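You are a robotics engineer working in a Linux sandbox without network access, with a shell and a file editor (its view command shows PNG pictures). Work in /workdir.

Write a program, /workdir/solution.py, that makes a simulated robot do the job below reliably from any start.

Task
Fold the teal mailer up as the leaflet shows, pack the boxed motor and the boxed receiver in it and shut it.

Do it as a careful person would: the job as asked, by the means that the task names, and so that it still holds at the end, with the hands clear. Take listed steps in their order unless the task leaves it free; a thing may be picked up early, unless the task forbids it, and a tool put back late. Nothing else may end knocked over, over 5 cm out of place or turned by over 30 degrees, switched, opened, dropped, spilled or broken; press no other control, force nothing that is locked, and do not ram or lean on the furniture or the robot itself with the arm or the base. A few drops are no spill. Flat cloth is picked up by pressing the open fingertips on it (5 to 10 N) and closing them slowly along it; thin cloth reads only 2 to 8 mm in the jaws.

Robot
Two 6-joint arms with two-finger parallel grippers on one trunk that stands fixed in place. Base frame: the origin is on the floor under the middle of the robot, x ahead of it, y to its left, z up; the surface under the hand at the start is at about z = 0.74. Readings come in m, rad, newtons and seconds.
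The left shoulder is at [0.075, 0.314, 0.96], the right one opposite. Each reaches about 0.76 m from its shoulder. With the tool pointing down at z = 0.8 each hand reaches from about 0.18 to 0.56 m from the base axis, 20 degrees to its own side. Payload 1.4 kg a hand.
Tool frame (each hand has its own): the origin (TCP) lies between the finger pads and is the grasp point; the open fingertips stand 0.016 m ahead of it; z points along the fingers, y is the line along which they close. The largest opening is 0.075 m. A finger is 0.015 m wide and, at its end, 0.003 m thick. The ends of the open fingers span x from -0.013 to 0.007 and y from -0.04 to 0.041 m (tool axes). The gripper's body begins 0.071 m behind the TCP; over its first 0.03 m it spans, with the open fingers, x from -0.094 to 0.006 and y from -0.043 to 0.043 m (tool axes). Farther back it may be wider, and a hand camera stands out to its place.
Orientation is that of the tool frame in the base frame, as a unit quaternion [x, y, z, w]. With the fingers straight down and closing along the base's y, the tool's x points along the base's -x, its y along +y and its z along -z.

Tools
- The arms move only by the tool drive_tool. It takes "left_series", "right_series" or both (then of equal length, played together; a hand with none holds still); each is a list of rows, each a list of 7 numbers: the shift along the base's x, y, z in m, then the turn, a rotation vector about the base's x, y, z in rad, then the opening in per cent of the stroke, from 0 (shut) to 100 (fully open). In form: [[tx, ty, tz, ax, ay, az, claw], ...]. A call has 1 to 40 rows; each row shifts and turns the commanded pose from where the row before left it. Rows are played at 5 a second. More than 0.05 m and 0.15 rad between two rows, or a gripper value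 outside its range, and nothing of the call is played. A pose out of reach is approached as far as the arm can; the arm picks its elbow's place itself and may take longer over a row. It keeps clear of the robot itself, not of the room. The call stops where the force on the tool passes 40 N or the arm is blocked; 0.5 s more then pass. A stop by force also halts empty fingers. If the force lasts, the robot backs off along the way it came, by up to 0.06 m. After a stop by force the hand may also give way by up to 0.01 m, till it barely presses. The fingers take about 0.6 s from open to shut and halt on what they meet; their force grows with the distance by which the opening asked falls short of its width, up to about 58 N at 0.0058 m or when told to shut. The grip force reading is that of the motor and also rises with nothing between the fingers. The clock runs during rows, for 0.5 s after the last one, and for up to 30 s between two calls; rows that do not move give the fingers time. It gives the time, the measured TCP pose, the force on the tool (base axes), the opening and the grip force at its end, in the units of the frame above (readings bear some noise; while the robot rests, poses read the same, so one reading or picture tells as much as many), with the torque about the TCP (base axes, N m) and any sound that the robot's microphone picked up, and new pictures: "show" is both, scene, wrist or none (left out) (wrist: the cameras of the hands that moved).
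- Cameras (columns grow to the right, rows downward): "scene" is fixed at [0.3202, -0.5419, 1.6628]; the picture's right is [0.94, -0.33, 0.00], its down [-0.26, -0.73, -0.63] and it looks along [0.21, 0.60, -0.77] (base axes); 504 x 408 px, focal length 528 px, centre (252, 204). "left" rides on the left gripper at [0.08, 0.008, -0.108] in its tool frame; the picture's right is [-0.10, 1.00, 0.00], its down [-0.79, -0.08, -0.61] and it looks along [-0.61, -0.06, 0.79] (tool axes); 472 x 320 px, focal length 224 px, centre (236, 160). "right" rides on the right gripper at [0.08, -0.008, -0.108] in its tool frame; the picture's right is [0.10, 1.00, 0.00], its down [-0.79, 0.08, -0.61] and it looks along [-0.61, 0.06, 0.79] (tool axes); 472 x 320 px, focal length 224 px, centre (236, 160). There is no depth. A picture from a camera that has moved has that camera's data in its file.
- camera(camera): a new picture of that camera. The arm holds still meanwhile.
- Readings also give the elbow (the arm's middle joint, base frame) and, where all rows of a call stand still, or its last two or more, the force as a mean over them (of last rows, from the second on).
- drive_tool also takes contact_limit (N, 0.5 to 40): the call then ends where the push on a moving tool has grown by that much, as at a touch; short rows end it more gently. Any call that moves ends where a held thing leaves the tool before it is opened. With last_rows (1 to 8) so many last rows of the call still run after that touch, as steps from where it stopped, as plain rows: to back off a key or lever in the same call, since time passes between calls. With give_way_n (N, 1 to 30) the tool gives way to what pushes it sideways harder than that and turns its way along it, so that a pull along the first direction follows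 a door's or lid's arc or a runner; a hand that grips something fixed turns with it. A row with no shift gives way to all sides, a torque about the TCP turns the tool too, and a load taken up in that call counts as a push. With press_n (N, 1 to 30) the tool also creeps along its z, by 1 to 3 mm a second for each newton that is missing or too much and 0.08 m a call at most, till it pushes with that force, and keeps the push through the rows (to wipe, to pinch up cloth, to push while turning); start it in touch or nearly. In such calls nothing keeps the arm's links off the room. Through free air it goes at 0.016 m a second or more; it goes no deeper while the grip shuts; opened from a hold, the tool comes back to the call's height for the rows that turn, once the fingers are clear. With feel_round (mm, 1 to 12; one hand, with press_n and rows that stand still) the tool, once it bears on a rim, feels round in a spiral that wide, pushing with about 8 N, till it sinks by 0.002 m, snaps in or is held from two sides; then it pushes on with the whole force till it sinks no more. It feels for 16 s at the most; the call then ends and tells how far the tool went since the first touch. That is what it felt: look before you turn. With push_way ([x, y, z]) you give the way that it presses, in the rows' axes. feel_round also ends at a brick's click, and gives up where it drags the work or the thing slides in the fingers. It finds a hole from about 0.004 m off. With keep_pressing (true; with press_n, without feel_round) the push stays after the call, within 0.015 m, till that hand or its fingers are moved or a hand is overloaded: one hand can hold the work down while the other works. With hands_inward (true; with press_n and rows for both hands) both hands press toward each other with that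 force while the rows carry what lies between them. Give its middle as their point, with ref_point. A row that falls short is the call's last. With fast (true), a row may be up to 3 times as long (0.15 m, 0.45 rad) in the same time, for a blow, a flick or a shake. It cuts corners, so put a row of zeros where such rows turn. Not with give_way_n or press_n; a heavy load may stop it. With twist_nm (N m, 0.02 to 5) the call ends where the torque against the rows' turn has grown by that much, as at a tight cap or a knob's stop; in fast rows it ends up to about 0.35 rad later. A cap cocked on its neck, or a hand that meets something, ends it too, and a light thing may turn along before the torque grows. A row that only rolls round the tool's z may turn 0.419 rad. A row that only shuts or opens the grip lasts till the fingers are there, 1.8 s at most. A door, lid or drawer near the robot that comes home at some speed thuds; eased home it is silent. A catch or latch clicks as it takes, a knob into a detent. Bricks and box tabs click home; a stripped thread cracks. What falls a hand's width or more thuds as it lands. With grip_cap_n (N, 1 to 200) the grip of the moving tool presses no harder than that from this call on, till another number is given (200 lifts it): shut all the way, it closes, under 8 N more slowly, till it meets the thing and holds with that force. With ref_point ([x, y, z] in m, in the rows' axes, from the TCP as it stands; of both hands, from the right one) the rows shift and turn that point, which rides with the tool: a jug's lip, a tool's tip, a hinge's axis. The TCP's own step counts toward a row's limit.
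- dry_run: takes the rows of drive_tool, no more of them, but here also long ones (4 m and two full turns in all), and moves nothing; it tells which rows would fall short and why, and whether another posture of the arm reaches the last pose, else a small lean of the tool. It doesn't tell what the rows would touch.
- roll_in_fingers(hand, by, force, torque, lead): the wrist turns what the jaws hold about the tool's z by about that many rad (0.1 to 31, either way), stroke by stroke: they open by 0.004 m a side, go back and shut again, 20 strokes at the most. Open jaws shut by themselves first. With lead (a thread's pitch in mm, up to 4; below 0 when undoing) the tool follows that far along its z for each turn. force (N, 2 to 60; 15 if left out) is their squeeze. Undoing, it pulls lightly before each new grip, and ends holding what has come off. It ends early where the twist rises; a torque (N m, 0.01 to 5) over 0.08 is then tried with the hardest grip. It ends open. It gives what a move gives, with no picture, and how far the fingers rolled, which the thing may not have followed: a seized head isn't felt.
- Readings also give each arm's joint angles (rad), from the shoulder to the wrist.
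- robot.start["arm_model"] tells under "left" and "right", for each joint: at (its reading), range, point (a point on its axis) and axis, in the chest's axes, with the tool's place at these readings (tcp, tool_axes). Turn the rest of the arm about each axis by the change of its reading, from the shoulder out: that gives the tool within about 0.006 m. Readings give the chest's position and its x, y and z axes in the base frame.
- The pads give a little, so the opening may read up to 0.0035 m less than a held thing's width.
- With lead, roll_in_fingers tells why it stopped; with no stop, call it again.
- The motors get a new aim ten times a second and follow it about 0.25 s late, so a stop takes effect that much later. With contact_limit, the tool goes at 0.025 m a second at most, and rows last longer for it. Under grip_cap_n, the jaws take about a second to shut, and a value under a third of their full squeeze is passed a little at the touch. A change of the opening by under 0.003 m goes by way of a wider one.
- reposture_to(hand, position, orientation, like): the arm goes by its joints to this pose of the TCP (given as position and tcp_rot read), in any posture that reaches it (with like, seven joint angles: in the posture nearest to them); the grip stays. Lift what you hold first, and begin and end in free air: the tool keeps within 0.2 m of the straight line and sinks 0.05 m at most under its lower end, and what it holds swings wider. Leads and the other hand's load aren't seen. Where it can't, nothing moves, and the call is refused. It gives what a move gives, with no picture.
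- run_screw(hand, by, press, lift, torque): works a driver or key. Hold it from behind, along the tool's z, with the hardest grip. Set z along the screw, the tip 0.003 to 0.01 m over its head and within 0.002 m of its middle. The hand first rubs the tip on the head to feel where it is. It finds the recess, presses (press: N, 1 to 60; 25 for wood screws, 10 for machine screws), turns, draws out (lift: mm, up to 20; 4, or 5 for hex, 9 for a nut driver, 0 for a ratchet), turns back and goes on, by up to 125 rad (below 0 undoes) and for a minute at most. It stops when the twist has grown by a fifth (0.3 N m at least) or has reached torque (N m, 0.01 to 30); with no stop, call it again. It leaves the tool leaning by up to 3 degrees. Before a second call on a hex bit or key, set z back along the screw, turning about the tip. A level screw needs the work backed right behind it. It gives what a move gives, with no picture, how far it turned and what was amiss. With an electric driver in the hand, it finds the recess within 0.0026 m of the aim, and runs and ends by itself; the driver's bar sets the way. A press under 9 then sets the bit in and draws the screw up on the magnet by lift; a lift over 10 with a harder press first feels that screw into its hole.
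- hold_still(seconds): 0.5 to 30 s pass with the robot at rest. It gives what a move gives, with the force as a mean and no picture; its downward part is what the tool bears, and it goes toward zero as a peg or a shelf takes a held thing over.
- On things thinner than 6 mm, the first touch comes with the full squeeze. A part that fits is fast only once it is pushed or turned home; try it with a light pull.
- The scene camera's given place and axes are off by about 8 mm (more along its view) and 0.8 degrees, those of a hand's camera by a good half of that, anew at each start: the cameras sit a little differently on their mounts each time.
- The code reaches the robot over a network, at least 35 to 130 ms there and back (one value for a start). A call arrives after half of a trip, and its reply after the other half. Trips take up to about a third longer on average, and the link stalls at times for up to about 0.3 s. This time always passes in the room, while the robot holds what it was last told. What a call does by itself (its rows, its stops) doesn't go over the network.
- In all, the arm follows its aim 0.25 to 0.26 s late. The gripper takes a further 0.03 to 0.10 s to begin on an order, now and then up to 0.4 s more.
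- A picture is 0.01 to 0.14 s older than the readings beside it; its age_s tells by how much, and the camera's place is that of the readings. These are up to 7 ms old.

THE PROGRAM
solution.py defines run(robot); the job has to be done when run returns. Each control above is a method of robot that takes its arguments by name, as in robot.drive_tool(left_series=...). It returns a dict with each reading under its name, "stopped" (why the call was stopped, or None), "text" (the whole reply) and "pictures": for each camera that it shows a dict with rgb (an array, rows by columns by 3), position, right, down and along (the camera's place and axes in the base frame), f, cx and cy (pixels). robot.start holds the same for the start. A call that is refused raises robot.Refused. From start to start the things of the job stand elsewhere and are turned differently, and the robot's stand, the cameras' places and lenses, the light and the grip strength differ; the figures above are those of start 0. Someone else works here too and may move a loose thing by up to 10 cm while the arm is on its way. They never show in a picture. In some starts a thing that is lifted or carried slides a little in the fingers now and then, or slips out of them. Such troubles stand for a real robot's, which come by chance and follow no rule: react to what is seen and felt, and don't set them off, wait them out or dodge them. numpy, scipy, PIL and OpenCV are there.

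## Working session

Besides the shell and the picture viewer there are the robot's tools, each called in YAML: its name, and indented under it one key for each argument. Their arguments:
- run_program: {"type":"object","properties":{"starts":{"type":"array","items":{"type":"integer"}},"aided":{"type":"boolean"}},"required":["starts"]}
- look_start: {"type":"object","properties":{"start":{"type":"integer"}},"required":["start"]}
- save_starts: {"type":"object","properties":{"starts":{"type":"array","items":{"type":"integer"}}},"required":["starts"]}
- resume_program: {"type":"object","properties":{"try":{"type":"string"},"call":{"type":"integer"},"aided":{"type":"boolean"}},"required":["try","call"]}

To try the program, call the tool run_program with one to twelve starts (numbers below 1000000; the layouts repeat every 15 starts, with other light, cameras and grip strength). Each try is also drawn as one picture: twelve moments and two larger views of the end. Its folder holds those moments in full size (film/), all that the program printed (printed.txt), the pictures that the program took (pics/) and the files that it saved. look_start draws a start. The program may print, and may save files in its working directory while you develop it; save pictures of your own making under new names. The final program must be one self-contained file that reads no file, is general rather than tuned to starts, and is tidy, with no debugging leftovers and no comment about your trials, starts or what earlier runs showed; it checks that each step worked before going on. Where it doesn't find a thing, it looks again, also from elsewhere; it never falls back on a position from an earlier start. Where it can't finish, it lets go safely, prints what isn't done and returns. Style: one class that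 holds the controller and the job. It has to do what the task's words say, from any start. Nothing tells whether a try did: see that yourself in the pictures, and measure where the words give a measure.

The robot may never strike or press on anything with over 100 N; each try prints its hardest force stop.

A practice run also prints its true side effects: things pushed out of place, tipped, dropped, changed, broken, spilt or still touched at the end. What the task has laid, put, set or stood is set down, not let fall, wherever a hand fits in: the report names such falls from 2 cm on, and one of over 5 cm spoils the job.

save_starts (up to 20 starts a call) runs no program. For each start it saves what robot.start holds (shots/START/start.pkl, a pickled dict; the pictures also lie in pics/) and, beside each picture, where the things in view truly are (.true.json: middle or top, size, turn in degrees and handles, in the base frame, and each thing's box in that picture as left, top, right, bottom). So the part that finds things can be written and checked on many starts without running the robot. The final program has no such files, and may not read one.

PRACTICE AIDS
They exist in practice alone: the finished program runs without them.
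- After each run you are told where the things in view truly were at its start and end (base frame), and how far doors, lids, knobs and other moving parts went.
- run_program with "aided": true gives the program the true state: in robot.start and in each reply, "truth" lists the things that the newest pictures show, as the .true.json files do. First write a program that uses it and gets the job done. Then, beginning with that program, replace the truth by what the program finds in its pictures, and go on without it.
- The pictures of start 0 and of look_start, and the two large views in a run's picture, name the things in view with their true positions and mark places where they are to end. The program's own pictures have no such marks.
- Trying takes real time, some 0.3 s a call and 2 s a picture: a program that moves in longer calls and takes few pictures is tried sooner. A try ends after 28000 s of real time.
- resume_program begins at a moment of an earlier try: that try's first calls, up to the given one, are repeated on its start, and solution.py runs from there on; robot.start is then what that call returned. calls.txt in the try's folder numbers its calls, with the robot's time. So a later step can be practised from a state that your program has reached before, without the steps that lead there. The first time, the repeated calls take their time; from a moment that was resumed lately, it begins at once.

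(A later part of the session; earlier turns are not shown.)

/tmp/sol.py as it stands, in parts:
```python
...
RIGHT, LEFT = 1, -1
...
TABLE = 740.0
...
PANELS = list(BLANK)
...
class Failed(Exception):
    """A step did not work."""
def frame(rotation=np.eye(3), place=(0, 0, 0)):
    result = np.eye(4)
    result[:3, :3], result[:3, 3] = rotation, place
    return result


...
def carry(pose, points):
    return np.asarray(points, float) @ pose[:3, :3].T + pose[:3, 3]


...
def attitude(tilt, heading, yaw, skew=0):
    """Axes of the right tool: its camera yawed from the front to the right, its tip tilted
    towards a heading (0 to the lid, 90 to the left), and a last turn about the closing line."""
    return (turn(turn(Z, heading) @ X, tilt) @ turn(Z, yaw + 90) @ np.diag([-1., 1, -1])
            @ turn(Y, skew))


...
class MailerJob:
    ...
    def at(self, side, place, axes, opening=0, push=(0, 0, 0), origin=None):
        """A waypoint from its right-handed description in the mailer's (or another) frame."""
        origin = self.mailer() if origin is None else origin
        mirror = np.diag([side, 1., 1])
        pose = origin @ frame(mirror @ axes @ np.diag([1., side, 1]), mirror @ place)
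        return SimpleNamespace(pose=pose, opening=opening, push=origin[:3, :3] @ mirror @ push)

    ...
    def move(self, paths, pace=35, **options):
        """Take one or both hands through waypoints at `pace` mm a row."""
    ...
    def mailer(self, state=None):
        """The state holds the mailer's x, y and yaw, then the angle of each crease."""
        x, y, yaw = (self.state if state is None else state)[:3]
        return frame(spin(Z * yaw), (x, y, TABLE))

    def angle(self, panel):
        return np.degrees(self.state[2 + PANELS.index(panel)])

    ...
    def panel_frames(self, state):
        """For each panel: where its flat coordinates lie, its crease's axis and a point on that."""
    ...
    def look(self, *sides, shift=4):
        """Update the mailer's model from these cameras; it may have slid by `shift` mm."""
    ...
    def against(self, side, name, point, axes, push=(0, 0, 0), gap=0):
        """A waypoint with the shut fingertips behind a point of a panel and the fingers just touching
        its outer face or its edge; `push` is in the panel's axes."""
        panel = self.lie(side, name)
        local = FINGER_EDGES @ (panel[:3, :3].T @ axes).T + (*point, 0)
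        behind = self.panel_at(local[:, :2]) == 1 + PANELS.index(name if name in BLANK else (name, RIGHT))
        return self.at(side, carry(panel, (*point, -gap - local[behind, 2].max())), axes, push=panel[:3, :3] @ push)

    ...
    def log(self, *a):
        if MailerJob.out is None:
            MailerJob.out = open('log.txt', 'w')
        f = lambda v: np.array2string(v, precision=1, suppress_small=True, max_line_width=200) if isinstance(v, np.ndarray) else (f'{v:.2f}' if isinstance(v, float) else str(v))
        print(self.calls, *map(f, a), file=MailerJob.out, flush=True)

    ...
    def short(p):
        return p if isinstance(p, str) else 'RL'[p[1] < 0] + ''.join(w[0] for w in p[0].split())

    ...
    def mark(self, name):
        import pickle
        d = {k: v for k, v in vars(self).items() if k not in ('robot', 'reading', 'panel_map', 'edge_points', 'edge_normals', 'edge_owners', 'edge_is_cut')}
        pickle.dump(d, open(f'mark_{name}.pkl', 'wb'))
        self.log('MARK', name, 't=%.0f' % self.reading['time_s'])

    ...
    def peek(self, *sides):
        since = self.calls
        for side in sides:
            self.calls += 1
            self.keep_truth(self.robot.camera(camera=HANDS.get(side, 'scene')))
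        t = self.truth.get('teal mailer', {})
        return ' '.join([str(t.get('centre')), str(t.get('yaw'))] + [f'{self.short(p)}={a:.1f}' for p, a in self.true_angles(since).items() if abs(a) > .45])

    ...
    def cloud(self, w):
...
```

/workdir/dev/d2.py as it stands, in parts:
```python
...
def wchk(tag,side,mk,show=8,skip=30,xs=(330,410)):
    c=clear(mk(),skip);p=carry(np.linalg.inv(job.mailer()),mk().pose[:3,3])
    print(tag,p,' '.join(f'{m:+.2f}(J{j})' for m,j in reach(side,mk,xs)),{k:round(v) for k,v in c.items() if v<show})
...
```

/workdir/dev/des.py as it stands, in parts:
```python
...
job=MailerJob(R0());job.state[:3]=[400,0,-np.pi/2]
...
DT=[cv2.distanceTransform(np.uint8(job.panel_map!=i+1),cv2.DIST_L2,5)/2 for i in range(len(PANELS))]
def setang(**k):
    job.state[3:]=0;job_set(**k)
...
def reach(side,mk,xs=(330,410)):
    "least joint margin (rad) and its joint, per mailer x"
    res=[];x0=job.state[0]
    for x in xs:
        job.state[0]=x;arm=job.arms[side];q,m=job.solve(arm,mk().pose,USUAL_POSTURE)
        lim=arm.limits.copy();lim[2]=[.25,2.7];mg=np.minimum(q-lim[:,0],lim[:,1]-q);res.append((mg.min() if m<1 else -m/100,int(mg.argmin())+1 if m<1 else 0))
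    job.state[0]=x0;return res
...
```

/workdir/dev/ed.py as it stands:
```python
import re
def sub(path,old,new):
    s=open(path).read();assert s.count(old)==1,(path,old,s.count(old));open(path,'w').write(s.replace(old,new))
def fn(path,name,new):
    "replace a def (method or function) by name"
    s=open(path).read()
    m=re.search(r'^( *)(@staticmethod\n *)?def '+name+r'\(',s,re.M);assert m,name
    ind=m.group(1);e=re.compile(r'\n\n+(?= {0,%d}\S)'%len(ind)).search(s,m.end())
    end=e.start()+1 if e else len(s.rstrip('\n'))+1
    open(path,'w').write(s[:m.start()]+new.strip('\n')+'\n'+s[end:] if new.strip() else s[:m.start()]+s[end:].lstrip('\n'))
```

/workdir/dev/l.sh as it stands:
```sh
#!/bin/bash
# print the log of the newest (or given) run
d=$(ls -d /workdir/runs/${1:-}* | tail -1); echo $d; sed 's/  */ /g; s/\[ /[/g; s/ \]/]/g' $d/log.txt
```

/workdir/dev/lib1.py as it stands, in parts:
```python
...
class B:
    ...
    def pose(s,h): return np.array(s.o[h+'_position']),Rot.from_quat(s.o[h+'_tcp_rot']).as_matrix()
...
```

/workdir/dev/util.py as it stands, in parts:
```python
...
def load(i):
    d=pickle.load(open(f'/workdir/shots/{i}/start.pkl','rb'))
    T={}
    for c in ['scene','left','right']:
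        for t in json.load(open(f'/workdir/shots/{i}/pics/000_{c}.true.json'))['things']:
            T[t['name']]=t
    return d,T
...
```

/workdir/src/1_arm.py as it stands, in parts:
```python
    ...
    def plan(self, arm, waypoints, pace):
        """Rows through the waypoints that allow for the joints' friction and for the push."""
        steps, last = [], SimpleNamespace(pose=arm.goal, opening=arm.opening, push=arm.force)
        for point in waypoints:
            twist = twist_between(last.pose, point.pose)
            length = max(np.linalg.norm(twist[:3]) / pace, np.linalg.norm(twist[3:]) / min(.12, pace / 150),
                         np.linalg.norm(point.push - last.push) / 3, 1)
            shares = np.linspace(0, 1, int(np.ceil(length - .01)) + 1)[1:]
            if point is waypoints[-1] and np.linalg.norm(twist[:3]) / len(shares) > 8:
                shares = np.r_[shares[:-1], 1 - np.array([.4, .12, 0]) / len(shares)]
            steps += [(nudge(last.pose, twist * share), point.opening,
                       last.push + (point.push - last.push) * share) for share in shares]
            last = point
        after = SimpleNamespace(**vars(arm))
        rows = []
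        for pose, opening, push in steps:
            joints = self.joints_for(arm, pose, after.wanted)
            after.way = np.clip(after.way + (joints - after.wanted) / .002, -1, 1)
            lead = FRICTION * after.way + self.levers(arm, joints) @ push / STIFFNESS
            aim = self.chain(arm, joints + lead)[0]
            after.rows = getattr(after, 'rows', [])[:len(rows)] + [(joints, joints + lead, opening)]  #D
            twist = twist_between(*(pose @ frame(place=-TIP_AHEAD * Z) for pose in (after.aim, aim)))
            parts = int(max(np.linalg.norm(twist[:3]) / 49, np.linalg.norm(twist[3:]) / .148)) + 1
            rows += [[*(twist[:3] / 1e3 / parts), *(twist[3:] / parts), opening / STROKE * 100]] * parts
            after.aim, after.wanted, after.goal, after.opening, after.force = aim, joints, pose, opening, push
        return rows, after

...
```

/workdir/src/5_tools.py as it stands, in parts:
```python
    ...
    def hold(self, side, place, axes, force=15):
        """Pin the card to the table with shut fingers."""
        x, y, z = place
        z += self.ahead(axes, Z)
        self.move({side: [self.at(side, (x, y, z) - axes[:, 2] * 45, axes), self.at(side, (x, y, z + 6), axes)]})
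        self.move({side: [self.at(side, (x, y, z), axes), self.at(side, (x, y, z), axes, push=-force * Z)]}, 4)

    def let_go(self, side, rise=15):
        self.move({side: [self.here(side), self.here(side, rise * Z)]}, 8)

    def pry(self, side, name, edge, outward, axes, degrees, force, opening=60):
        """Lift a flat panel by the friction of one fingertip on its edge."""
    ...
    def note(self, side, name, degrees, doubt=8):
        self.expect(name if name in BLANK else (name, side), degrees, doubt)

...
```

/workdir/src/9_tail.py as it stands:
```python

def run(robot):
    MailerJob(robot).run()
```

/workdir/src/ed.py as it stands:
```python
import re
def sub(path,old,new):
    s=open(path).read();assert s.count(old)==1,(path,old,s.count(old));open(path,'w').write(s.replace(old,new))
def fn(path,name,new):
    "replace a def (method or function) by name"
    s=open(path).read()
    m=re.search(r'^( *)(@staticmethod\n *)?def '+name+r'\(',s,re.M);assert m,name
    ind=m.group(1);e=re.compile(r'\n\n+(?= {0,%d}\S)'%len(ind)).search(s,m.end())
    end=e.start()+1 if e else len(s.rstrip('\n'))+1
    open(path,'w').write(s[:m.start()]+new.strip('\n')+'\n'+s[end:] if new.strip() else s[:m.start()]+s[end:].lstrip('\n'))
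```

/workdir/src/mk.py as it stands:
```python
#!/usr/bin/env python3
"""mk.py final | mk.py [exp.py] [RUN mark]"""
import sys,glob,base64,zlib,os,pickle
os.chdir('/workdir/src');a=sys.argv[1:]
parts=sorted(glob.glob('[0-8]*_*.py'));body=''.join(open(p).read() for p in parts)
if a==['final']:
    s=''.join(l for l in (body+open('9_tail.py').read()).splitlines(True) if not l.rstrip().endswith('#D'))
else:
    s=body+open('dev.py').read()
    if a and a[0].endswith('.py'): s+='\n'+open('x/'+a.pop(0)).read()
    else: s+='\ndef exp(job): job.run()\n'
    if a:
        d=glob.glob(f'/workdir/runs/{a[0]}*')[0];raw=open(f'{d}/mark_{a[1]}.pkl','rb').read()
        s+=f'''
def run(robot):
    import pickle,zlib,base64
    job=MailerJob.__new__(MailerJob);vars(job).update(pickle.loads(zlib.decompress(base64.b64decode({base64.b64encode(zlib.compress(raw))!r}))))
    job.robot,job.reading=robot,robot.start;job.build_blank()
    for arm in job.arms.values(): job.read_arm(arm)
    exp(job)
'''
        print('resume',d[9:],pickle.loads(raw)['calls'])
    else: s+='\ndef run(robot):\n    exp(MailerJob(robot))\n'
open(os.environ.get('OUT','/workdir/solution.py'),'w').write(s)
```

```bash
cd /workdir; ls runs | tr '\n' ' '; ls pics; ls shots | tr '\n' ' '; sed -n '/^def roll/,$p' runs/041_start3/solution.py | cut -c1-220 | head -70; cat dev/des.py dev/d2.py dev/opt.py
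```

```text
002_start1 003_start3 004_start3 005_start3 006_start3 007_start3 008_start3 009_start3 010_start3 011_start3 012_start3 013_start11 013_start3 013_start5 014_start0 015_start0 016_start3 017_start3 018_start3 019_start3 020_start3 021_start3 022_start3 023_start3 024_start3 025_start3 026_start3 027_start3 028_start3 029_start3 030_start3 031_start3 032_start3 033_start3 034_start3 035_start3 036_start3 037_start3 038_start3 039_start3 040_start3 041_start3 042_start3 a.png
all_scene.png
leaf.png
mosaic.npy
rect.png
s0.png
0 1 10 11 12 13 14 2 3 4 5 6 7 8 9 def roll(j,S,y=0):
    def put(o,t,i):
        j.note(S,'outer',o);j.note(S,'top',t);j.note(S,'inner',i)
    def poke(o,force,gap=0):
        put(o,force*6,force*5)
        return j.against(S,'inner',(180,y),attitude(48,90,0,-20),force*Z,gap)
    def fork(o,t,i,opening,tilt,force,net=0):
        put(o,t,i);P=j.lie(S,'inner');U=carry(P,(179,y,-np.interp(o+t+i,(200,270),(3,0))))
        if opening is None:
            d=U-(84.5,y,np.interp(i,(10,90),(32,27)));opening=np.linalg.norm(d);tilt=np.degrees(np.arctan2(d[2],-d[0]))
        A=attitude(tilt,90,0,-np.interp(o+t+i,(100,180),(20,30)))
        return j.at(S,U+turn(Y,tilt)@X*opening/2,A,opening,P[:3,2]*force-net*X)
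    rest=j.angle(('outer',S));p=poke(rest,0,5)
    M=j.mailer()[:3,:3]
    def sh(p,v): return SimpleNamespace(pose=frame(place=M@(np.array(v)*(S,1,1)))@p.pose,push=p.push,opening=p.opening)
    j.move({S:[sh(p,(50,0,50)),sh(p,(35,0,8))]});j.move({S:[p]},6)
    j.move({S:[poke(o,1.2) for o in np.arange(rest+5,70,8)]},8);j.log(j.peek(-S))
    for grp in [[(76,7,6,10,48,1.3),(83,7,6,20,48,1.3),(90,7,6,30,48,1.3)],[(90,20,8,40,48,2.5),(90,35,10,50,47,3),(90,50,10,54,46,3)],[(90,65,12,54,43,3),(90,80,14,None,0,3.3)],
                [(90,90,20,None,0,3.5),(90,90,30,None,0,3.5,1.5),(90,90,40,None,0,3.5,3)],[(90,90,50,None,0,3.5,4),(90,90,60,None,0,3.5,4.5),(90,90,70,None,0,3.5,5)],[(90,90,80,None,0,3.5,5),(90,90,90,None,0,3.5,5)]]:
        path=[fork(*g) for g in grp];j.move({S:path},6);j.log(grp[-1][:3],j.peek(-S))
    p=path[-1];p.opening=0
    j.move({S:[p,p,p,p]},6,grip_cap_n=25);j.log('shut',j.peek(-S))
    j.move({S:[j.here(S,opening=36)]*3+[j.here(S,(0,0,70),36)]},10,grip_cap_n=200);j.log('free',j.peek(-S,S))

def exp(j):
    R,L=RIGHT,LEFT
    j.let_go(L,30);j.hold(L,(30,-10,3),attitude(40,85,10),14)
    j.pry(R,'outer',(200,-20,0),X,attitude(8,90,-12,-18),50,3.5)
    j.note(R,'outer',18);j.look(R)
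    j.mark('spried')
    roll(j,R)
    j.mark('rolled')

def run(robot):
    import pickle,zlib,base64
    job=MailerJob.__new__(MailerJob);vars(job).update(pickle.loads(zlib.decompress(base64.b64decode(b'eJzFfAVUFV33Pi0CChJKKIpKSSjSdc8QgjQiSEt3l5KCgIIICoIgdmAAEgIWcc9ISHdLSJeISIko8uf1Xl4/5eWF77e+tf57uRzvmbPn7LPPs5+9z8w4QS
    job.robot,job.reading=robot,robot.start;job.build_blank()
    for arm in job.arms.values(): job.read_arm(arm)
    exp(job)
import os,sys,pickle,time,numpy as np
os.system('OUT=/tmp/sol.py /workdir/src/mk.py');sys.path.insert(0,'/tmp');os.chdir('/tmp')
from sol import *
from scipy.spatial import cKDTree,ConvexHull
np.set_printoptions(precision=1,suppress=True,linewidth=170)
MailerJob.out=open('/dev/null','w')
class R0: start=pickle.load(open('/workdir/shots/0/start.pkl','rb'))
job=MailerJob(R0());job.state[:3]=[400,0,-np.pi/2]
_c={}
def cloud(w):
    if w not in _c:
        P=[]
        for piece in job.hand_shape(w):
            for t in piece[ConvexHull(piece).simplices].astype(float):
                n=int(max(np.linalg.norm(t[0]-t[1]),np.linalg.norm(t[0]-t[2]),np.linalg.norm(t[1]-t[2]))/5)+1
                P+=[t[0]+(t[1]-t[0])*i/n+(t[2]-t[0])*j/n for i in range(n+1) for j in range(n+1-i)]
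        _c[w]=np.unique(np.round(np.array(P)/2.5),axis=0)*2.5
    return _c[w]
DT=[cv2.distanceTransform(np.uint8(job.panel_map!=i+1),cv2.DIST_L2,5)/2 for i in range(len(PANELS))]
def setang(**k):
    job.state[3:]=0;job_set(**k)
def job_set(**k):
    for p in PANELS[1:]:
        n=job.short(p)
        for key in (n[1:] if not isinstance(p,str) else None,n):
            if key in k: job.state[2+PANELS.index(p)]=np.radians(k[key])
def clear(wp,skip=12):
    c=cloud(wp.opening);P=carry(wp.pose,c[c[:,2]<-skip]);out={'table':P[:,2].min()-TABLE}
    for i,f in enumerate(job.panel_frames(job.state)[0]):
        L=carry(np.linalg.inv(f),P);cell=np.clip((L[:,:2]+(210,110))*2,0,(839,719));ex=np.linalg.norm(cell/2-(210,110)-L[:,:2],axis=1);cell=cell.astype(int)
        out[job.short(PANELS[i])]=(np.hypot(DT[i][cell[:,1],cell[:,0]]+ex,L[:,2]-1.5)-1.5).min()
    return out
def reach(side,mk,xs=(330,410)):
    "least joint margin (rad) and its joint, per mailer x"
    res=[];x0=job.state[0]
    for x in xs:
        job.state[0]=x;arm=job.arms[side];q,m=job.solve(arm,mk().pose,USUAL_POSTURE)
        lim=arm.limits.copy();lim[2]=[.25,2.7];mg=np.minimum(q-lim[:,0],lim[:,1]-q);res.append((mg.min() if m<1 else -m/100,int(mg.argmin())+1 if m<1 else 0))
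    job.state[0]=x0;return res
def check(tag,side,place,axes,opening=0,skip=12,show=8,xs=(330,410)):
    mk=lambda:job.at(side,place,axes,opening);c=clear(mk(),skip)
    print(tag,np.array(place,float),' '.join(f'{m:+.2f}(J{j})' for m,j in reach(side,mk,xs)),{k:round(v) for k,v in c.items() if v<show})
def on(panel,x,y,z=0):
    return carry(np.linalg.inv(job.mailer())@job.panel_frames(job.state)[0][PANELS.index(panel)],(x,y,z))
from des import *
def wchk(tag,side,mk,show=8,skip=30,xs=(330,410)):
    c=clear(mk(),skip);p=carry(np.linalg.inv(job.mailer()),mk().pose[:3,3])
    print(tag,p,' '.join(f'{m:+.2f}(J{j})' for m,j in reach(side,mk,xs)),{k:round(v) for k,v in c.items() if v<show})
if __name__=='__main__':
  for th in (15,30,60,90,120,150):
    setang(back=th,lid=10 if th>15 else 0)
    for a in [(55,90,0),(55,75,0),(60,80,-10),(50,100,10),(45,110,40)]:
        wchk(f'{th} {a}',1,lambda:job.against(1,'tuck',(50,197),attitude(*a)))
def gap(a,b,sa=-1):
    "a: waypoint of side sa, b of the other"
    A,B=[job.arms[s] for s in (sa,-sa)];A.width,B.width=a.opening,b.opening
    a,b=[job.body(arm,job.solve(arm,w.pose,USUAL_POSTURE)[0]) for arm,w in ((A,a),(B,b))]
    return min(cKDTree(a[i]).query(b[k])[0].min()-36*(i+k) for i in (0,1) for k in (0,1))
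def qs(side,w):
    arm=job.arms[side];q,m=job.solve(arm,w.pose,USUAL_POSTURE);qa=q+job.levers(arm,q)@w.push/STIFFNESS
    lim=arm.limits.copy();lim[2]=[.4,2.7];arm.width=w.opening
    mg=min(np.minimum(x-lim[:,0],lim[:,1]-x).min() for x in (q,qa)) if m<1 else -1
    return mg,[job.body(arm,x) for x in (q,qa)]
def trees(side,ws):
    B=[qs(side,w)[1] for w in ws]
    return [[cKDTree(np.vstack([b[k][i] for b in B])) for i in (0,1)] for k in (0,1)]
def gaps(T,b):
    return [min(T[k][i].query(b[k][n],distance_upper_bound=150)[0].min()-36*(i+n) for i in (0,1) for n in (0,1)) for k in (0,1)]
def holders(tag,ws,angs,places,force=16,G=None,n=6,side=-1):
    "best holder attitudes against the other hand's waypoints ws and the card states angs"
    import opt
    st=job.state.copy();T=trees(-side,ws);G=G or opt.grid(range(0,56,7),range(0,151,15),range(-60,121,15))
    D=np.min([opt.field(a,['floor']) for a in angs],0);job.state=st
    for p in places:
        p=np.array(p,float);S=opt.score(D,p,G);res=[]
        for i in np.argsort(-S):
            if S[i]<.5: break
            mg,b=qs(side,job.at(side,p,attitude(*G[i]),0,(0,0,-force)))
            if mg>.1:
                g=gaps(T,b);res.append((min(g[0]-5,g[1],S[i]*25),G[i],S[i],mg,g))
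        print(tag,p,' | '.join(f'{a} c{s:.1f} m{m:.2f} g{g[0]:.0f}/{g[1]:.0f}' for _,a,s,m,g in sorted(res,reverse=True)[:n]),flush=True)
"""offline attitude search. key=(angles dict, place, opening, ignore list, other hand wp-args or None)"""
from des import *
from scipy.ndimage import distance_transform_edt
LO=np.array([-330,-330,-3.]);CELL=3.;SH=(221,201,122)
FL={}
for i,p in enumerate(PANELS):
    r,c=np.nonzero(job.panel_map[::3,::3]==i+1);FL[p]=np.c_[c*1.5-210,r*1.5-110,np.full(len(r),1.5)]
def wp_local(side,place,axes,opening=0):
    return np.linalg.inv(job.mailer())@job.at(side,place,axes,opening).pose
def field(ang,ignore=(),other=None):
    setang(**ang);occ=np.zeros(SH,bool);Mi=np.linalg.inv(job.mailer())
    P=[carry(Mi@f,FL[p]) for p,f in zip(PANELS,job.panel_frames(job.state)[0]) if job.short(p) not in ignore]
    if other: P.append(carry(wp_local(*other),fullcloud(other[3] if len(other)>3 else 0)))
    I=np.round((np.vstack(P)-LO)/CELL).astype(int);I=I[((I>=0)&(I<SH)).all(1)];occ[tuple(I.T)]=True
    D=distance_transform_edt(~occ)*CELL-1.5
    return np.minimum(D,(np.arange(SH[2])*CELL+LO[2])[None,None]).astype(np.float32)
def fullcloud(w):
    a=np.linspace(0,2*np.pi,24);cyl=np.array([(-44+34*np.cos(t),34*np.sin(t),-s) for t in a for s in range(215,290,8)])
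    return np.vstack([cloud(w),cyl])
def grid(tilts=range(0,76,5),heads=range(-30,131,10),yaws=range(-90,181,15)):
    return [(t,h,y) for t in tilts for h in (heads if t else [0]) for y in yaws]
def score(D,place,G,opening=0,skip=14,fn=None):
    c=fullcloud(opening);c=c[c[:,2]<-skip];c=c[np.unique(np.round(c/5),axis=0,return_index=True)[1]];need=(2-c[:,2]*.12).astype(np.float32)
    out=np.empty(len(G))
    for k,g in enumerate(G):
        A=attitude(*g);P=c@A.T+(place(A) if callable(place) else place)
        I=np.clip(np.round((P-LO)/CELL).astype(int),0,np.array(SH)-1)
        out[k]=(D[I[:,0],I[:,1],I[:,2]]/need).min()
    return out
def ikm(place,g,xs=(330,410)):
    A=attitude(*g);p=place(A) if callable(place) else place
    r=[];arm=job.arms[1];x0=job.state[0]
    for x in xs:
        job.state[0]=x;q,m=job.solve(arm,job.at(1,p,A).pose,USUAL_POSTURE)
        lim=arm.limits.copy();lim[2]=[.55,2.6];mg=np.minimum(q-lim[:,0],lim[:,1]-q);r.append((mg.min() if m<1 else -1,int(mg.argmin())+1))
    job.state[0]=x0;return min(r)
def best(tag,keys,G=None,n=6,skip=14,margin=.12,cap=1.6):
    "keys: dicts with ang, place, [opening, ignore, other]; all for the right hand"
    G=G or grid();S=np.array([score(field(k['ang'],k.get('ignore',()),k.get('other')),k['place'],G,k.get('opening',0),skip) for k in keys]).min(0)
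    res=[];tried=0
    for i in np.argsort(-S)[:500]:
        if S[i]<0.05 or (len(res)>=n*4 and S[i]<cap): break
        m=min(ikm(k['place'],G[i]) for k in (keys[0],keys[-1]))
        if m[0]>margin: res.append((min(S[i],cap)+min(m[0],.4),G[i],S[i],m))
    print(tag,' | '.join(f'{g} c{s:.1f} m{m[0]:.2f}J{m[1]}' for _,g,s,m in sorted(res,reverse=True)[:n]),flush=True)
def onp(ang,panel,x,y,z=-4):
    setang(**ang);return on(panel,x,y,z)
```

```bash
cd /workdir; python3 - <<'E'
import json,glob
f=sorted(glob.glob('shots/3/pics/*scene*.true.json')+glob.glob('shots/3/*scene*.true.json'))
print(f)
t=json.load(open(f[0]))
for x in (t if isinstance(t,list) else t.get('things',t)):
    if 'mailer' in x.get('name','') or 'box' in x.get('name',''): print(json.dumps(x)[:420])
E
```

```text
['shots/3/pics/000_scene.true.json']
{"name": "teal mailer", "centre": [0.452, -0.034, 0.741], "size": [0.166, 0.089, 0.003], "yaw": -96.0, "tilt": 0, "foot_top_z": [0.74, 0.743], "box": [198, 183, 259, 248]}
{"name": "boxed motor", "centre": [0.39, 0.242, 0.75], "size": [0.046, 0.046, 0.02], "yaw": 45.0, "tilt": 0, "foot_top_z": [0.74, 0.76], "box": [199, 308, 229, 339]}
{"name": "teal mailer inside", "top": [0.456, -0.034, 0.743], "size": [0.122, 0.062], "yaw": -96.0}
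{"name": "boxed receiver", "centre": [0.404, -0.3, 0.748], "size": [0.054, 0.036, 0.016], "yaw": 23.0, "tilt": 0, "foot_top_z": [0.74, 0.756]}
{"name": "teal mailer right front ear", "centre": [0.371, -0.125, 0.741], "handles": [[0.373, -0.139, 0.741]], "moves": "turns", "axis": [-1.0, 0.1, 0.0], "pivot": [0.37, -0.106, 0.741], "now": -0.0, "shut_open": [90.0, 0.0]}
{"name": "teal mailer right inner wall", "centre": [0.434, -0.208, 0.741], "handles": [[0.432, -0.228, 0.741]], "moves": "turns", "axis": [-1.0, 0.1, 0.0], "pivot": [0.437, -0.18, 0.741], "now": -0.0, "shut_open": [90.0, 0.0], "box": [241, 151, 265, 170]}
{"name": "teal mailer right wall top", "centre": [0.437, -0.177, 0.741], "moves": "turns", "axis": [-1.0, 0.1, 0.0], "pivot": [0.438, -0.173, 0.741], "now": -0.0, "shut_open": [90.0, 0.0]}
{"name": "teal mailer right outer wall", "centre": [0.441, -0.145, 0.741], "moves": "turns", "axis": [-1.0, 0.1, 0.0], "pivot": [0.443, -0.116, 0.741], "now": -0.0, "shut_open": [90.0, 0.0], "box": [229, 167, 252, 191]}
{"name": "teal mailer left front ear", "centre": [0.39, 0.072, 0.741], "handles": [[0.395, 0.085, 0.741]], "moves": "turns", "axis": [1.0, -0.1, 0.0], "pivot": [0.386, 0.053, 0.741], "now": -0.0, "shut_open": [90.0, 0.0], "box": [228, 248, 255, 267]}
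{"name": "teal mailer front wall", "centre": [0.379, -0.026, 0.741], "moves": "turns", "axis": [0.1, 1.0, 0.0], "pivot": [0.407, -0.029, 0.741], "now": 0.0, "shut_open": [90.0, 0.0], "box": [234, 199, 275, 256]}
{"name": "teal mailer right back ear", "centre": [0.513, -0.139, 0.741], "handles": [[0.508, -0.152, 0.741]], "moves": "turns", "axis": [-1.0, 0.1, 0.0], "pivot": [0.517, -0.12, 0.741], "now": 0.0, "shut_open": [90.0, 0.0], "box": [209, 168, 233, 184]}
{"name": "teal mailer left outer wall", "centre": [0.462, 0.078, 0.741], "moves": "turns", "axis": [1.0, -0.1, 0.0], "pivot": [0.46, 0.049, 0.741], "now": -0.0, "shut_open": [90.0, 0.0], "box": [186, 235, 233, 269]}
{"name": "teal mailer left wall top", "centre": [0.466, 0.11, 0.741], "moves": "turns", "axis": [1.0, -0.1, 0.0], "pivot": [0.465, 0.106, 0.741], "now": -0.0, "shut_open": [90.0, 0.0], "box": [186, 255, 221, 270]}
{"name": "teal mailer left inner wall", "centre": [0.469, 0.14, 0.741], "handles": [[0.471, 0.161, 0.741]], "moves": "turns", "axis": [1.0, -0.1, 0.0], "pivot": [0.466, 0.113, 0.741], "now": -0.0, "shut_open": [90.0, 0.0], "box": [176, 257, 220, 290]}
{"name": "teal mailer back wall", "centre": [0.524, -0.041, 0.741], "moves": "turns", "axis": [-0.1, -1.0, 0.0], "pivot": [0.496, -0.038, 0.741], "now": -0.0, "shut_open": [90.0, 0.0], "box": [177, 177, 228, 234]}
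{"name": "teal mailer right lid wing", "centre": [0.586, -0.14, 0.741], "handles": [[0.592, -0.16, 0.741]], "moves": "turns", "axis": [-1.0, 0.1, 0.0], "pivot": [0.587, -0.119, 0.741], "now": 0.0, "shut_open": [90.0, 0.0], "box": [179, 158, 207, 178]}
```

View /workdir/pics/leaf.png

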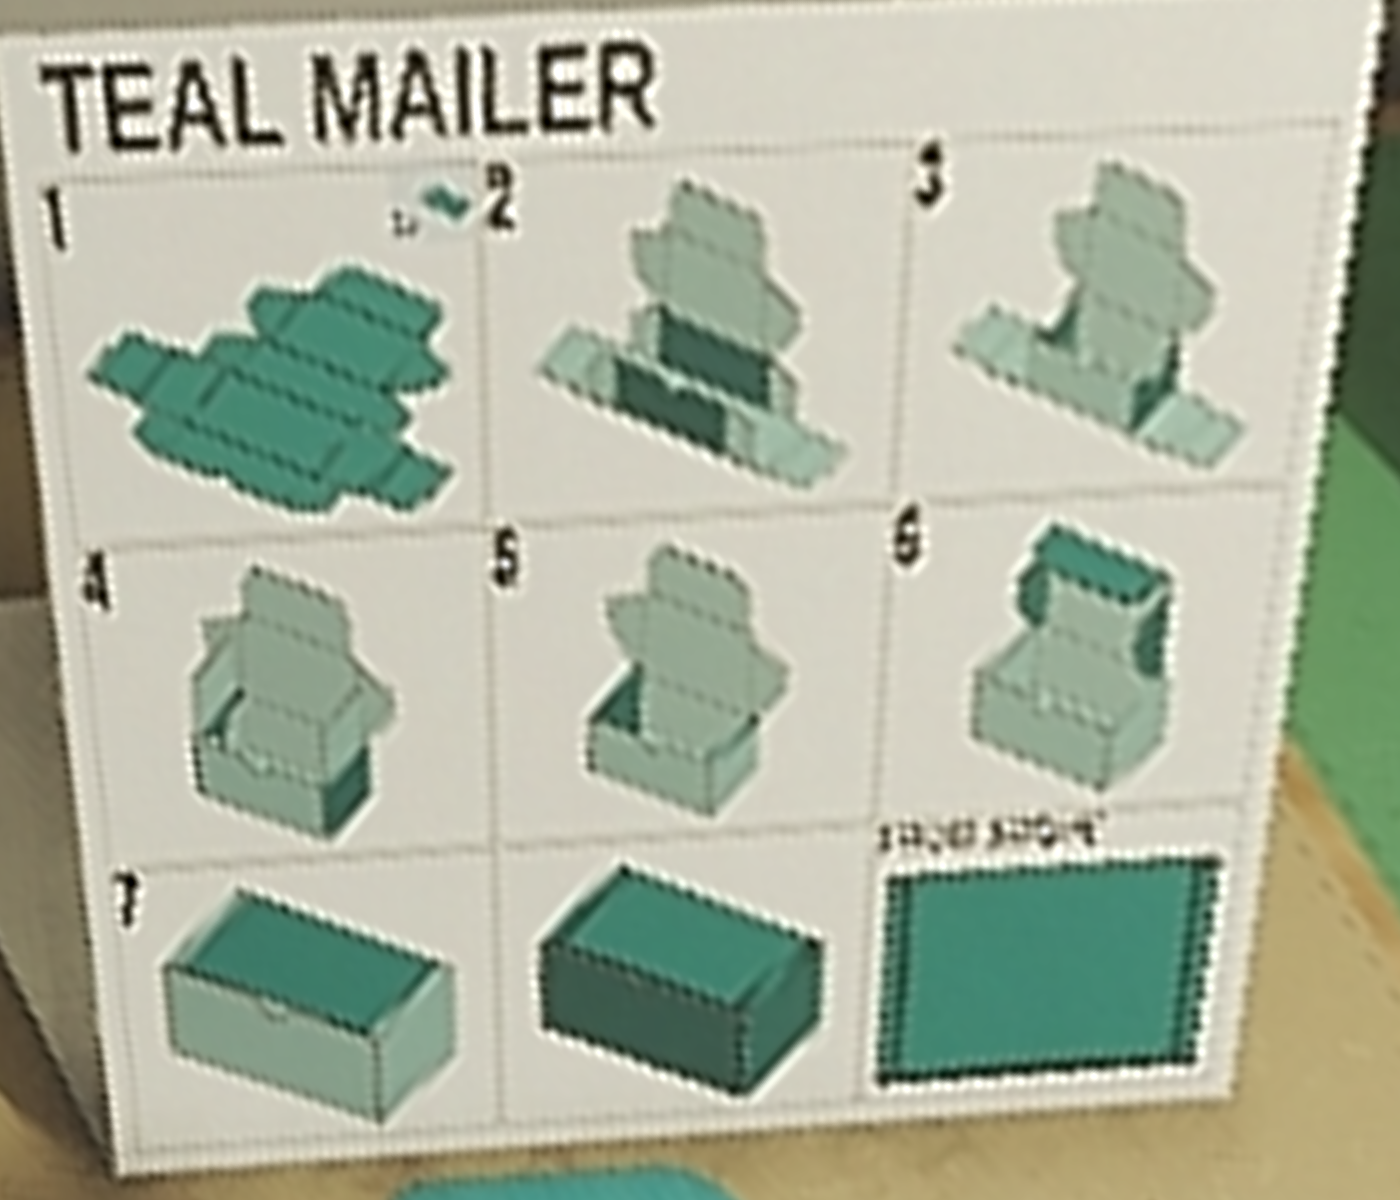

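```bash
cd /workdir; sed -n '/^def exp/,/^def run/p' runs/037_start3/solution.py | cut -c1-220; sed -n '/^def exp/,/^def run/p' runs/031_start3/solution.py | cut -c1-220; ls runs/037_start3 runs/037_start3/film; dev/l.sh 037 | cut -c1-200 | tail -30
```

```text
def exp(j):
    R,L=RIGHT,LEFT
    def wp(th,force,gap=0,x=54):
        a=[np.interp(th,(15,60,90,120),c) for c in zip((55,70,0),(55,85,0),(52,95,0),(50,100,15))]
        j.expect('back',th,5);j.expect('lid',force*7,3)
        return j.against(R,'tuck',(x,198),attitude(*a),force*Z+(0,-.3*force,0),gap)
    p=wp(j.angle('back'),0,5)
    M=j.mailer()[:3,:3]
    def sh(p,v): return SimpleNamespace(pose=frame(place=M@v)@p.pose,push=p.push,opening=p.opening)
    j.move({R:[sh(p,(80,-40,60)),sh(p,(30,-3,12))]})
    j.move({R:[p]},6)
    j.move({R:[wp(th,1.5,x=np.interp(th,(50,100),(54,40))) for th in range(20,116,10)]},10);j.log(j.peek(R))
    j.move({R:[wp(th,f,g,40) for th,f,g in [(100,1.2,0),(85,.8,0),(70,.4,0),(60,0,0)]]},15)
    j.move({R:[sh(wp(60,0,0,40),(45,0,35)),j.at(R,(150,50,200),attitude(40,80,10)),j.at(R,(190,-20,130),attitude(35,70,20))]})
    j.expect('back',55,10)
    j.let_go(L,40)
    j.move({L:[j.at(L,(30,-20,90),attitude(28,95,70))]})
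    j.look(R,L)
    j.hold(L,(-22,10,3),attitude(28,95,70),18)
    j.mark('back')
    j.pry(R,'front',(30,-100.1,0),-Y,attitude(14,0,90,-20),45,7,30)
    j.expect('front',18,8)
    j.look(R)
    j.mark('fpried')
    A=attitude(90,0,90,-15)
    j.scoop(R,'front',(30,-84),16,A)
    j.let_go(L,20);j.move({L:[j.at(L,(120,0,120),attitude(25,80,20))]})
    j.log(j.peek(L))
    for th in (70,90,102,112):
        j.move({R:[j.pinch(R,'front',t,(30,-84),turn(Z,np.interp(t,(42,118),(0,0)))@A) for t in (th-10,th)]},6);j.log(th,j.peek(L))
    j.move({R:[j.pinch(R,'front',t,(30,-84),A) for t in (100,80,62)]},10)
    j.move({R:[j.pinch(R,'front',62,(30,-84),A,30),j.pinch(R,'front',62,(30,-84),A,30),j.pinch(R,'front',62,(30,-84),A,30,50)]},10)
    j.expect('front',60,8)
    j.look(R,L)
    j.mark('walls')

def run(robot):
def exp(j):
    R,L=RIGHT,LEFT
    j.let_go(L,30);j.hold(L,(-30,15,3),attitude(48,0,90),18)
    A=attitude(48,90,0,5)
    up=A[:,1]*np.sign(A[2,1])*13
    j.move({R:[j.at(R,(140,72,22)+up,A,24),j.at(R,(126,72,4)+up,A,24)]})
    j.move({R:[j.at(R,(102,72,3)+up,A,24,push=(-1.5,0,0))]},4)
    j.log(j.peek(R))
    j.expect(('back ear',R),42,5)
    def grip(th,op,push=(0,0,0)):
        j.expect('back',th,5)
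        return j.at(R,carry(j.lie(R,'back ear'),(97,72,1.5)),turn(X,th)@A,op,push)
    j.move({R:[grip(0,10),grip(0,0)]},3)
    j.log(j.peek(R))
    j.move({R:[grip(th,0) for th in (10,20,30,40)]},5)
    j.log(j.peek(R))
    j.move({R:[grip(20,0),grip(20,20)]},5)
    p=grip(20,20);p.pose=p.pose@frame(place=-45*Z)
    j.move({R:[p]},8)
    j.look(R)
    j.mark('lifted')
    A=attitude(52,92,5)
    j.move({R:[j.at(R,(135,86,10),A),j.at(R,(110,86,7),A)]},15)
    j.move({R:[j.at(R,(85,86,7),A,push=(-1,0,0)),j.at(R,(64,86,8),A,push=(-2,0,0))]},4)
    j.log(j.peek(R))
    path=j.sweep(R,'back',(64,88),[(25,(52,92,5)),(90,(52,97,10)),(120,(50,100,20))],20)
    for i in range(0,len(path),2):
        path[i].push=path[i].push+j.mailer()[:3,:3]@(-X*max(0,2-i/3))
        j.move({R:path[i:i+2]},6);j.log(j.peek(R))
    j.mark('b130')

def run(robot):
runs/037_start3:
calls.txt
film
film.png
log.txt
look_090.pkl
look_094.pkl
mark_back.pkl
pics
printed.txt
solution.py
v090_l.jpg
v090_r.jpg
v094_r.jpg

runs/037_start3/film:
00_109s.png
01_109s.png
02_120s.png
03_120s.png
04_127s.png
05_127s.png
06_135s.png
07_135s.png
08_143s.png
09_143s.png
10_147s.png
11_147s.png
/workdir/runs/037_start3
81 r [82. 199.3 28.3] e [-2. 2.1 2.6] F [0.7 -0.6 0.1] w0
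82 r [52.3 200.8 15.4] e [-1.7 0.6 1.6] F [0.4 -0.1 0.1] w0
83 r [38.7 -12.5 140.4] e [-1.3 5.1 -1.5] F [0.9 -1.9 -0.5] w0 GAP 17
84 [0.41, 0.002, 0.741] -89.0 back=98.9 lid=24.1 tuck=0.9 Rbe=20.5
85 r [39.5 150.6 121.6] e [-0.5 4.1 1.8] F [-0. -0.1 -0.] w0
86 r [189.7 -20.2 131.3] e [-0.3 -0.2 1.3] F [-0.3 0.4 -0.7] w0
87 l [-26.5 13. 41.5] e [2.8 -0.7 -3.3] F [0. -0.8 0.9] w0
88 l [30.7 -19.8 90.1] e [0.7 0.2 0.1] F [-0.2 -0. 0.] w0
90 LOOK [1, -1] 0.94/366 [397.9 1.] -88.9 d [-0.8 -0.8] back=49(49) lid=7(8) Rbe=22
91 l [-21.8 9.1 12.8] e [0.2 -0.9 0.8] F [0.1 -0. 0.1] w0
92 l [-18.4 5.6 0.9] e [3.6 -4.4 -5.2] F [0.7 -0.3 -15.8] w0
92 MARK back t=138
93 r [28.8 -95.1 11.5] e [-1.2 -2. -0.8] F [-0. 0.5 -0.4] w30 GAP 35
94 LOOK [1] 0.88/74 [398.5 0.5] -89.5 d [0.6 -0.5] back=49(49) lid=8(8) Rbe=20(20)
95 r [29.3 -94.2 5.9] e [-0.7 -1.2 -0.4] F [0.1 0.3 -4.] w30 GAP 33
96 r [32.4 -81.7 7.3] e [2.4 4.4 1.1] F [-0.9 9.4 -4.1] w30 GAP 22
97 r [31.7 -81.5 11.] e [1.7 -10.7 -35.] F [10.2 -4.5 25.2] w31 right hand OOR: row 5 (row 5: the arm would meet the other arm; short by 0.003 m and 0.0 rad) GAP 23
```

```bash
cd /workdir/src; python3 - <<'E'
from ed import *
sub('1_arm.py',"""        for pose, opening, push in steps:
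            joints =""","""        for pose, opening, push in steps:
            if pose[2, 3] < TABLE - 12:
                raise Failed('a move would go through the table')
            joints =""")
E
cd ../dev; cat > d6.py <<'E'
from d2 import *
for ph,a in [(20,(50,90,0)),(45,(50,90,0)),(70,(48,80,0)),(90,(45,70,0)),(110,(45,70,0)),(120,(45,65,0))]:
    setang(back=54,lid=8,Rbe=ph)
    for pt in [(103,62),(105,70)]:
        wchk(f'{ph} {a}',1,lambda:job.against(1,'back ear',pt,attitude(*a)),xs=(400,))
E
python3 d6.py
```

```text
20 (50, 90, 0) [106.1  58.4  13. ] +0.67(J5) {'Rbe': 5}
20 (50, 90, 0) [107.8  62.2  20.2] +0.67(J5) {}
45 (50, 90, 0) [101.1  45.6  22.4] +0.67(J5) {'Rw': 6}
45 (50, 90, 0) [102.5  49.1  29.7] +0.67(J5) {'Rw': 4}
70 (48, 80, 0) [92.9 38.8 27.3] +0.76(J5) {'Rw': -1}
70 (48, 80, 0) [93.5 42.  34.9] +0.76(J5) {'Rw': -1}
90 (45, 70, 0) [83.9 36.2 29.2] +0.70(J3) {'Rw': -1}
90 (45, 70, 0) [83.9 39.3 36.8] +0.72(J3) {'Rw': 0}
110 (45, 70, 0) [75.7 36.3 29.1] +0.71(J3) {'Rw': -1}
110 (45, 70, 0) [75.  39.4 36.7] +0.73(J3) {'Rw': -1}
120 (45, 65, 0) [71.9 37.1 28.5] +0.65(J3) {'Rw': -1}
120 (45, 65, 0) [70.9 40.4 36. ] +0.67(J3) {'Rw': -1}
```

```bash
cd /workdir/dev; cat >> d2.py <<'E'
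def seek(tag,keys,mk,G,n=5,skip=20,ignore=(),xs=(380,420),side=1):
    "keys: list of angle dicts; mk(attitude tuple)->waypoint; ranks by clearance and joint margin"
    res=[]
    for g in G:
        s=99;why=''
        for k in keys:
            setang(**k);c=cloud(mk(g).opening);c=c[c[:,2]<-skip][::3];P=carry(mk(g).pose,c);need=2-c[:,2]*.1
            v=((P[:,2]-TABLE)/need).min()
            if v<s: s,why=v,'table'
            for i,f in enumerate(job.panel_frames(job.state)[0]):
                nm=job.short(PANELS[i])
                if nm in ignore or abs(f[2,2]-1)+abs(f[2,3]-TABLE)<1e-6: continue
                L=carry(np.linalg.inv(f),P);cell=np.clip((L[:,:2]+(210,110))*2,0,(839,719));ex=np.linalg.norm(cell/2-(210,110)-L[:,:2],axis=1);cell=cell.astype(int)
                v=((np.hypot(DT[i][cell[:,1],cell[:,0]]+ex,L[:,2]-1.5)-1.5)/need).min()
                if v<s: s,why=v,nm
            if s<0: break
        if s<0: continue
        m=(9,0)
        for k in (keys[0],keys[-1]):
            setang(**k);m=min(m,*reach(side,lambda:mk(g),xs))
        if m[0]>.08: res.append((min(s,1.5)+min(m[0],.4),g,s,why,m))
    print(tag,' | '.join(f'{g} c{s:.1f}{w} m{m[0]:.2f}J{m[1]}' for _,g,s,w,m in sorted(res,reverse=True)[:n]),flush=True)
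E
cat > d6.py <<'E'
from d2 import *
G=[(t,h,y,s) for t in (35,45,55,62) for h in (60,75,90,105) for y in (-30,0,30) for s in (0,-20,-35)]
for phs in [(0,10),(30,45),(70,90),(105,120)]:
    seek(f'back {phs}',[dict(back=52,lid=8,front=50,Rbe=p) for p in phs],lambda g:job.against(1,'back ear',(105,70),attitude(*g)),G,ignore=['Rbe'])
G=[(t,h,y,s) for t in (25,35,45,55,62) for h in (60,90,120) for y in (-30,0,30,60,90,120,150) for s in (0,-25)]
for phs in [(0,10),(30,45),(70,90),(105,120)]:
    seek(f'front {phs}',[dict(back=52,lid=8,front=50,Rfe=p) for p in phs],lambda g:job.against(1,'front ear',(105,-70),attitude(*g)),G,ignore=['Rfe'])
E
time python3 d6.py
```

```text
back (0, 10) (55, 105, 0, -20) c1.7table m0.67J5 | (55, 90, -30, -35) c2.1Rw m0.47J3 | (45, 60, -30, 0) c1.8Rw m0.63J3 | (55, 90, 0, 0) c1.5table m0.58J5 | (45, 75, -30, -20) c1.5Rw m0.51J3
back (30, 45) (62, 105, 0, -20) c1.9table m0.55J5 | (62, 105, 0, -35) c2.2table m0.47J3 | (62, 105, -30, -35) c2.7table m0.62J3 | (62, 90, 0, 0) c2.0table m0.46J5 | (62, 90, 0, -20) c1.5table m0.48J3
back (70, 90) (62, 105, 0, -35) c2.9Rw m0.42J3 | (62, 105, -30, -35) c3.2Rw m0.57J3 | (62, 90, 0, -20) c2.7table m0.43J3 | (62, 90, -30, -20) c2.0table m0.49J3 | (55, 105, 0, -35) c2.8Rw m0.42J3
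back (105, 120) (62, 90, -30, -20) c2.0Rw m0.49J3 | (45, 105, 0, -35) c1.5Rw m0.43J3 | (45, 60, 30, 0) c2.4Rw m0.50J3 | (35, 105, 0, -35) c2.1Rw m0.45J3 | (35, 90, -30, -35) c3.5Rw m0.45J3
front (0, 10) (25, 90, 120, 0) c1.7front m0.22J3 | (35, 90, 90, 0) c1.7front m0.19J3 | (35, 90, 120, 0) c2.7front m0.15J3 | (25, 60, -30, 0) c3.1table m0.14J3 | (25, 60, 120, -25) c2.0table m0.11J3
front (30, 45) (62, 90, 0, 0) c1.6table m0.44J3 | (55, 120, 60, 0) c1.5table m0.45J4 | (55, 120, 30, -25) c2.0table m0.41J3 | (55, 120, 0, -25) c2.9table m0.43J3 | (55, 120, -30, -25) c2.7table m0.53J3
front (70, 90) (62, 120, 30, -25) c2.5table m0.41J5 | (62, 120, 0, -25) c2.7table m0.55J3 | (62, 120, -30, -25) c2.3table m0.65J3 | (62, 90, 30, 0) c2.1table m0.44J3 | (62, 90, 0, 0) c3.0table m0.47J5
front (105, 120) (62, 120, 30, -25) c2.7table m0.42J5 | (62, 120, 0, -25) c2.8table m0.55J3 | (62, 120, -30, -25) c2.5table m0.67J3 | (62, 90, 30, 0) c2.2table m0.44J3 | (62, 90, 0, 0) c2.9Rbe m0.48J3
real	0m48.847s
user	0m48.856s
sys	0m0.181s
```

```bash
cd /workdir/src; cat >> 5_tools.py <<'E'

    def shifted(self, side, point, shift):
        """A waypoint shifted along the mailer's axes, without its push."""
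        shift = self.mailer()[:3, :3] @ (np.array(shift) * (side, 1, 1))
        return SimpleNamespace(pose=frame(place=shift) @ point.pose, opening=point.opening, push=np.zeros(3))
E
cat > x/a.py <<'E'
def ear(j,S,name,point,att,top=112,force=1.8):
    def wp(ph,f,gap=0):
        j.note(S,name,ph)
        return j.against(S,name,point,attitude(*att),f*Z,gap)
    rest=j.angle((name,S));p=wp(rest,0,5)
    j.move({S:[j.shifted(S,p,(60,-15,50)),j.shifted(S,p,(32,0,6))]});j.move({S:[p]},6)
    j.move({S:[wp(ph,force) for ph in np.arange(rest+8,top,10)]+[wp(top,force)]},6);j.log(j.peek(S))
    j.move({S:[wp(top*.8,force/2),wp(top*.6,0),wp(top*.5,0,4)]},10)
    j.move({S:[j.shifted(S,wp(top*.5,0,4),(40,-5,25))]})

def exp(j):
    R,L=RIGHT,LEFT
    j.let_go(L,30);j.hold(L,(20,-5,3),attitude(40,85,10),16)
    ear(j,R,'back ear',(105,70),(55,90,-15,-25))
    j.move({R:[j.at(R,(200,-20,80),attitude(20,80,0,-18))]})
    j.look(R)
    j.mark('eared')
    j.pry(R,'outer',(200,-20,0),X,attitude(8,90,-12,-18),40,3.5)
    j.note(R,'outer',18);j.look(R)
    j.mark('spried')
E
./mk.py a.py 037 back && ../dev/sim.py
```

```text
resume runs/037_start3 92
ok t=38
```

resume_program:
  try: "runs/037_start3"
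  call: 92
  aided: true

```text
start 3: the program ran to its end; ended at 175 s after 19 calls; force stops 0; side effects: mb box is still touched; picture: runs/043_start3/film.png
truly, at the start (base frame, m): teal mailer middle [0.452, -0.034, 0.741], turned -96.0 degrees; boxed motor middle [0.39, 0.242, 0.75], turned 45.0 degrees; teal mailer inside top [0.456, -0.034, 0.743], turned -96.0 degrees; boxed receiver middle [0.404, -0.3, 0.748], turned 23.0 degrees; teal mailer right front ear middle [0.371, -0.125, 0.741], turned to -0.0 degrees (shut 90.0, open 0.0); teal mailer right inner wall middle [0.434, -0.208, 0.741], turned to -0.0 degrees (shut 90.0, open 0.0); teal mailer right wall top middle [0.437, -0.177, 0.741], turned to -0.0 degrees (shut 90.0, open 0.0); teal mailer right outer wall middle [0.441, -0.145, 0.741], turned to -0.0 degrees (shut 90.0, open 0.0); teal mailer left front ear middle [0.39, 0.072, 0.741], turned to -0.0 degrees (shut 90.0, open 0.0); teal mailer front wall middle [0.379, -0.026, 0.741], turned to 0.0 degrees (shut 90.0, open 0.0); teal mailer right back ear middle [0.513, -0.139, 0.741], turned to 0.0 degrees (shut 90.0, open 0.0); teal mailer left outer wall middle [0.462, 0.078, 0.741], turned to -0.0 degrees (shut 90.0, open 0.0); teal mailer left wall top middle [0.466, 0.11, 0.741], turned to -0.0 degrees (shut 90.0, open 0.0); teal mailer left inner wall middle [0.469, 0.14, 0.741], turned to -0.0 degrees (shut 90.0, open 0.0); teal mailer back wall middle [0.524, -0.041, 0.741], turned to -0.0 degrees (shut 90.0, open 0.0); teal mailer right lid wing middle [0.586, -0.14, 0.741], turned to 0.0 degrees (shut 90.0, open 0.0)
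truly, at the end (base frame, m): teal mailer middle [0.41, 0.002, 0.741], turned -89.0 degrees; boxed motor middle [0.39, 0.242, 0.75], turned 45.0 degrees; teal mailer inside top [0.414, 0.002, 0.743], turned -89.0 degrees; boxed receiver middle [0.404, -0.3, 0.748], turned 23.0 degrees; teal mailer right inner wall middle [0.413, -0.173, 0.742], turned to -0.7 degrees (shut 90.0, open 0.0); teal mailer right wall top middle [0.412, -0.142, 0.742], turned to -0.6 degrees (shut 90.0, open 0.0); teal mailer front wall middle [0.337, 0.001, 0.742], turned to 0.2 degrees (shut 90.0, open 0.0); teal mailer back wall middle [0.475, 0.003, 0.762], turned to 44.7 degrees (shut 90.0, open 0.0); teal mailer left outer wall middle [0.408, 0.114, 0.742], turned to 0.3 degrees (shut 90.0, open 0.0); teal mailer left front ear middle [0.337, 0.1, 0.742], turned to 0.0 degrees (shut 90.0, open 0.0); teal mailer left back ear middle [0.472, 0.102, 0.76], turned to 0.1 degrees (shut 90.0, open 0.0); teal mailer right outer wall middle [0.412, -0.11, 0.742], turned to 0.7 degrees (shut 90.0, open 0.0); teal mailer left wall top middle [0.408, 0.146, 0.742], turned to -0.0 degrees (shut 90.0, open 0.0); teal mailer right front ear middle [0.34, -0.098, 0.742], turned to 0.0 degrees (shut 90.0, open 0.0); teal mailer right back ear middle [0.464, -0.088, 0.771], turned to 53.7 degrees (shut 90.0, open 0.0); teal mailer lid middle [0.521, 0.004, 0.816], turned to 8.1 degrees (shut 90.0, open 0.0)
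truly, parts that move: teal mailer right front ear turns from 90 (shut) to 0 (open) degrees: -0 at the start, -0 to -0 on the way, 0 at the end; teal mailer right inner wall turns from 90 (shut) to 0 (open) degrees: -0 at the start, -0.7 to -0 on the way, -0.7 at the end; teal mailer right wall top turns from 90 (shut) to 0 (open) degrees: -0 at the start, -0.6 to 0.4 on the way, -0.6 at the end; teal mailer right outer wall turns from 90 (shut) to 0 (open) degrees: -0 at the start, -0 to 0.7 on the way, 0.7 at the end; teal mailer left front ear turns from 90 (shut) to 0 (open) degrees: -0 at the start, -0 to -0 on the way, 0 at the end; teal mailer front wall turns from 90 (shut) to 0 (open) degrees: 0 at the start, 0 to 0.2 on the way, 0.2 at the end; teal mailer right back ear turns from 90 (shut) to 0 (open) degrees: 0 at the start, 0 to 107.3 on the way, 53.7 at the end; teal mailer left outer wall turns from 90 (shut) to 0 (open) degrees: -0 at the start, -0 to 0.3 on the way, 0.3 at the end
```

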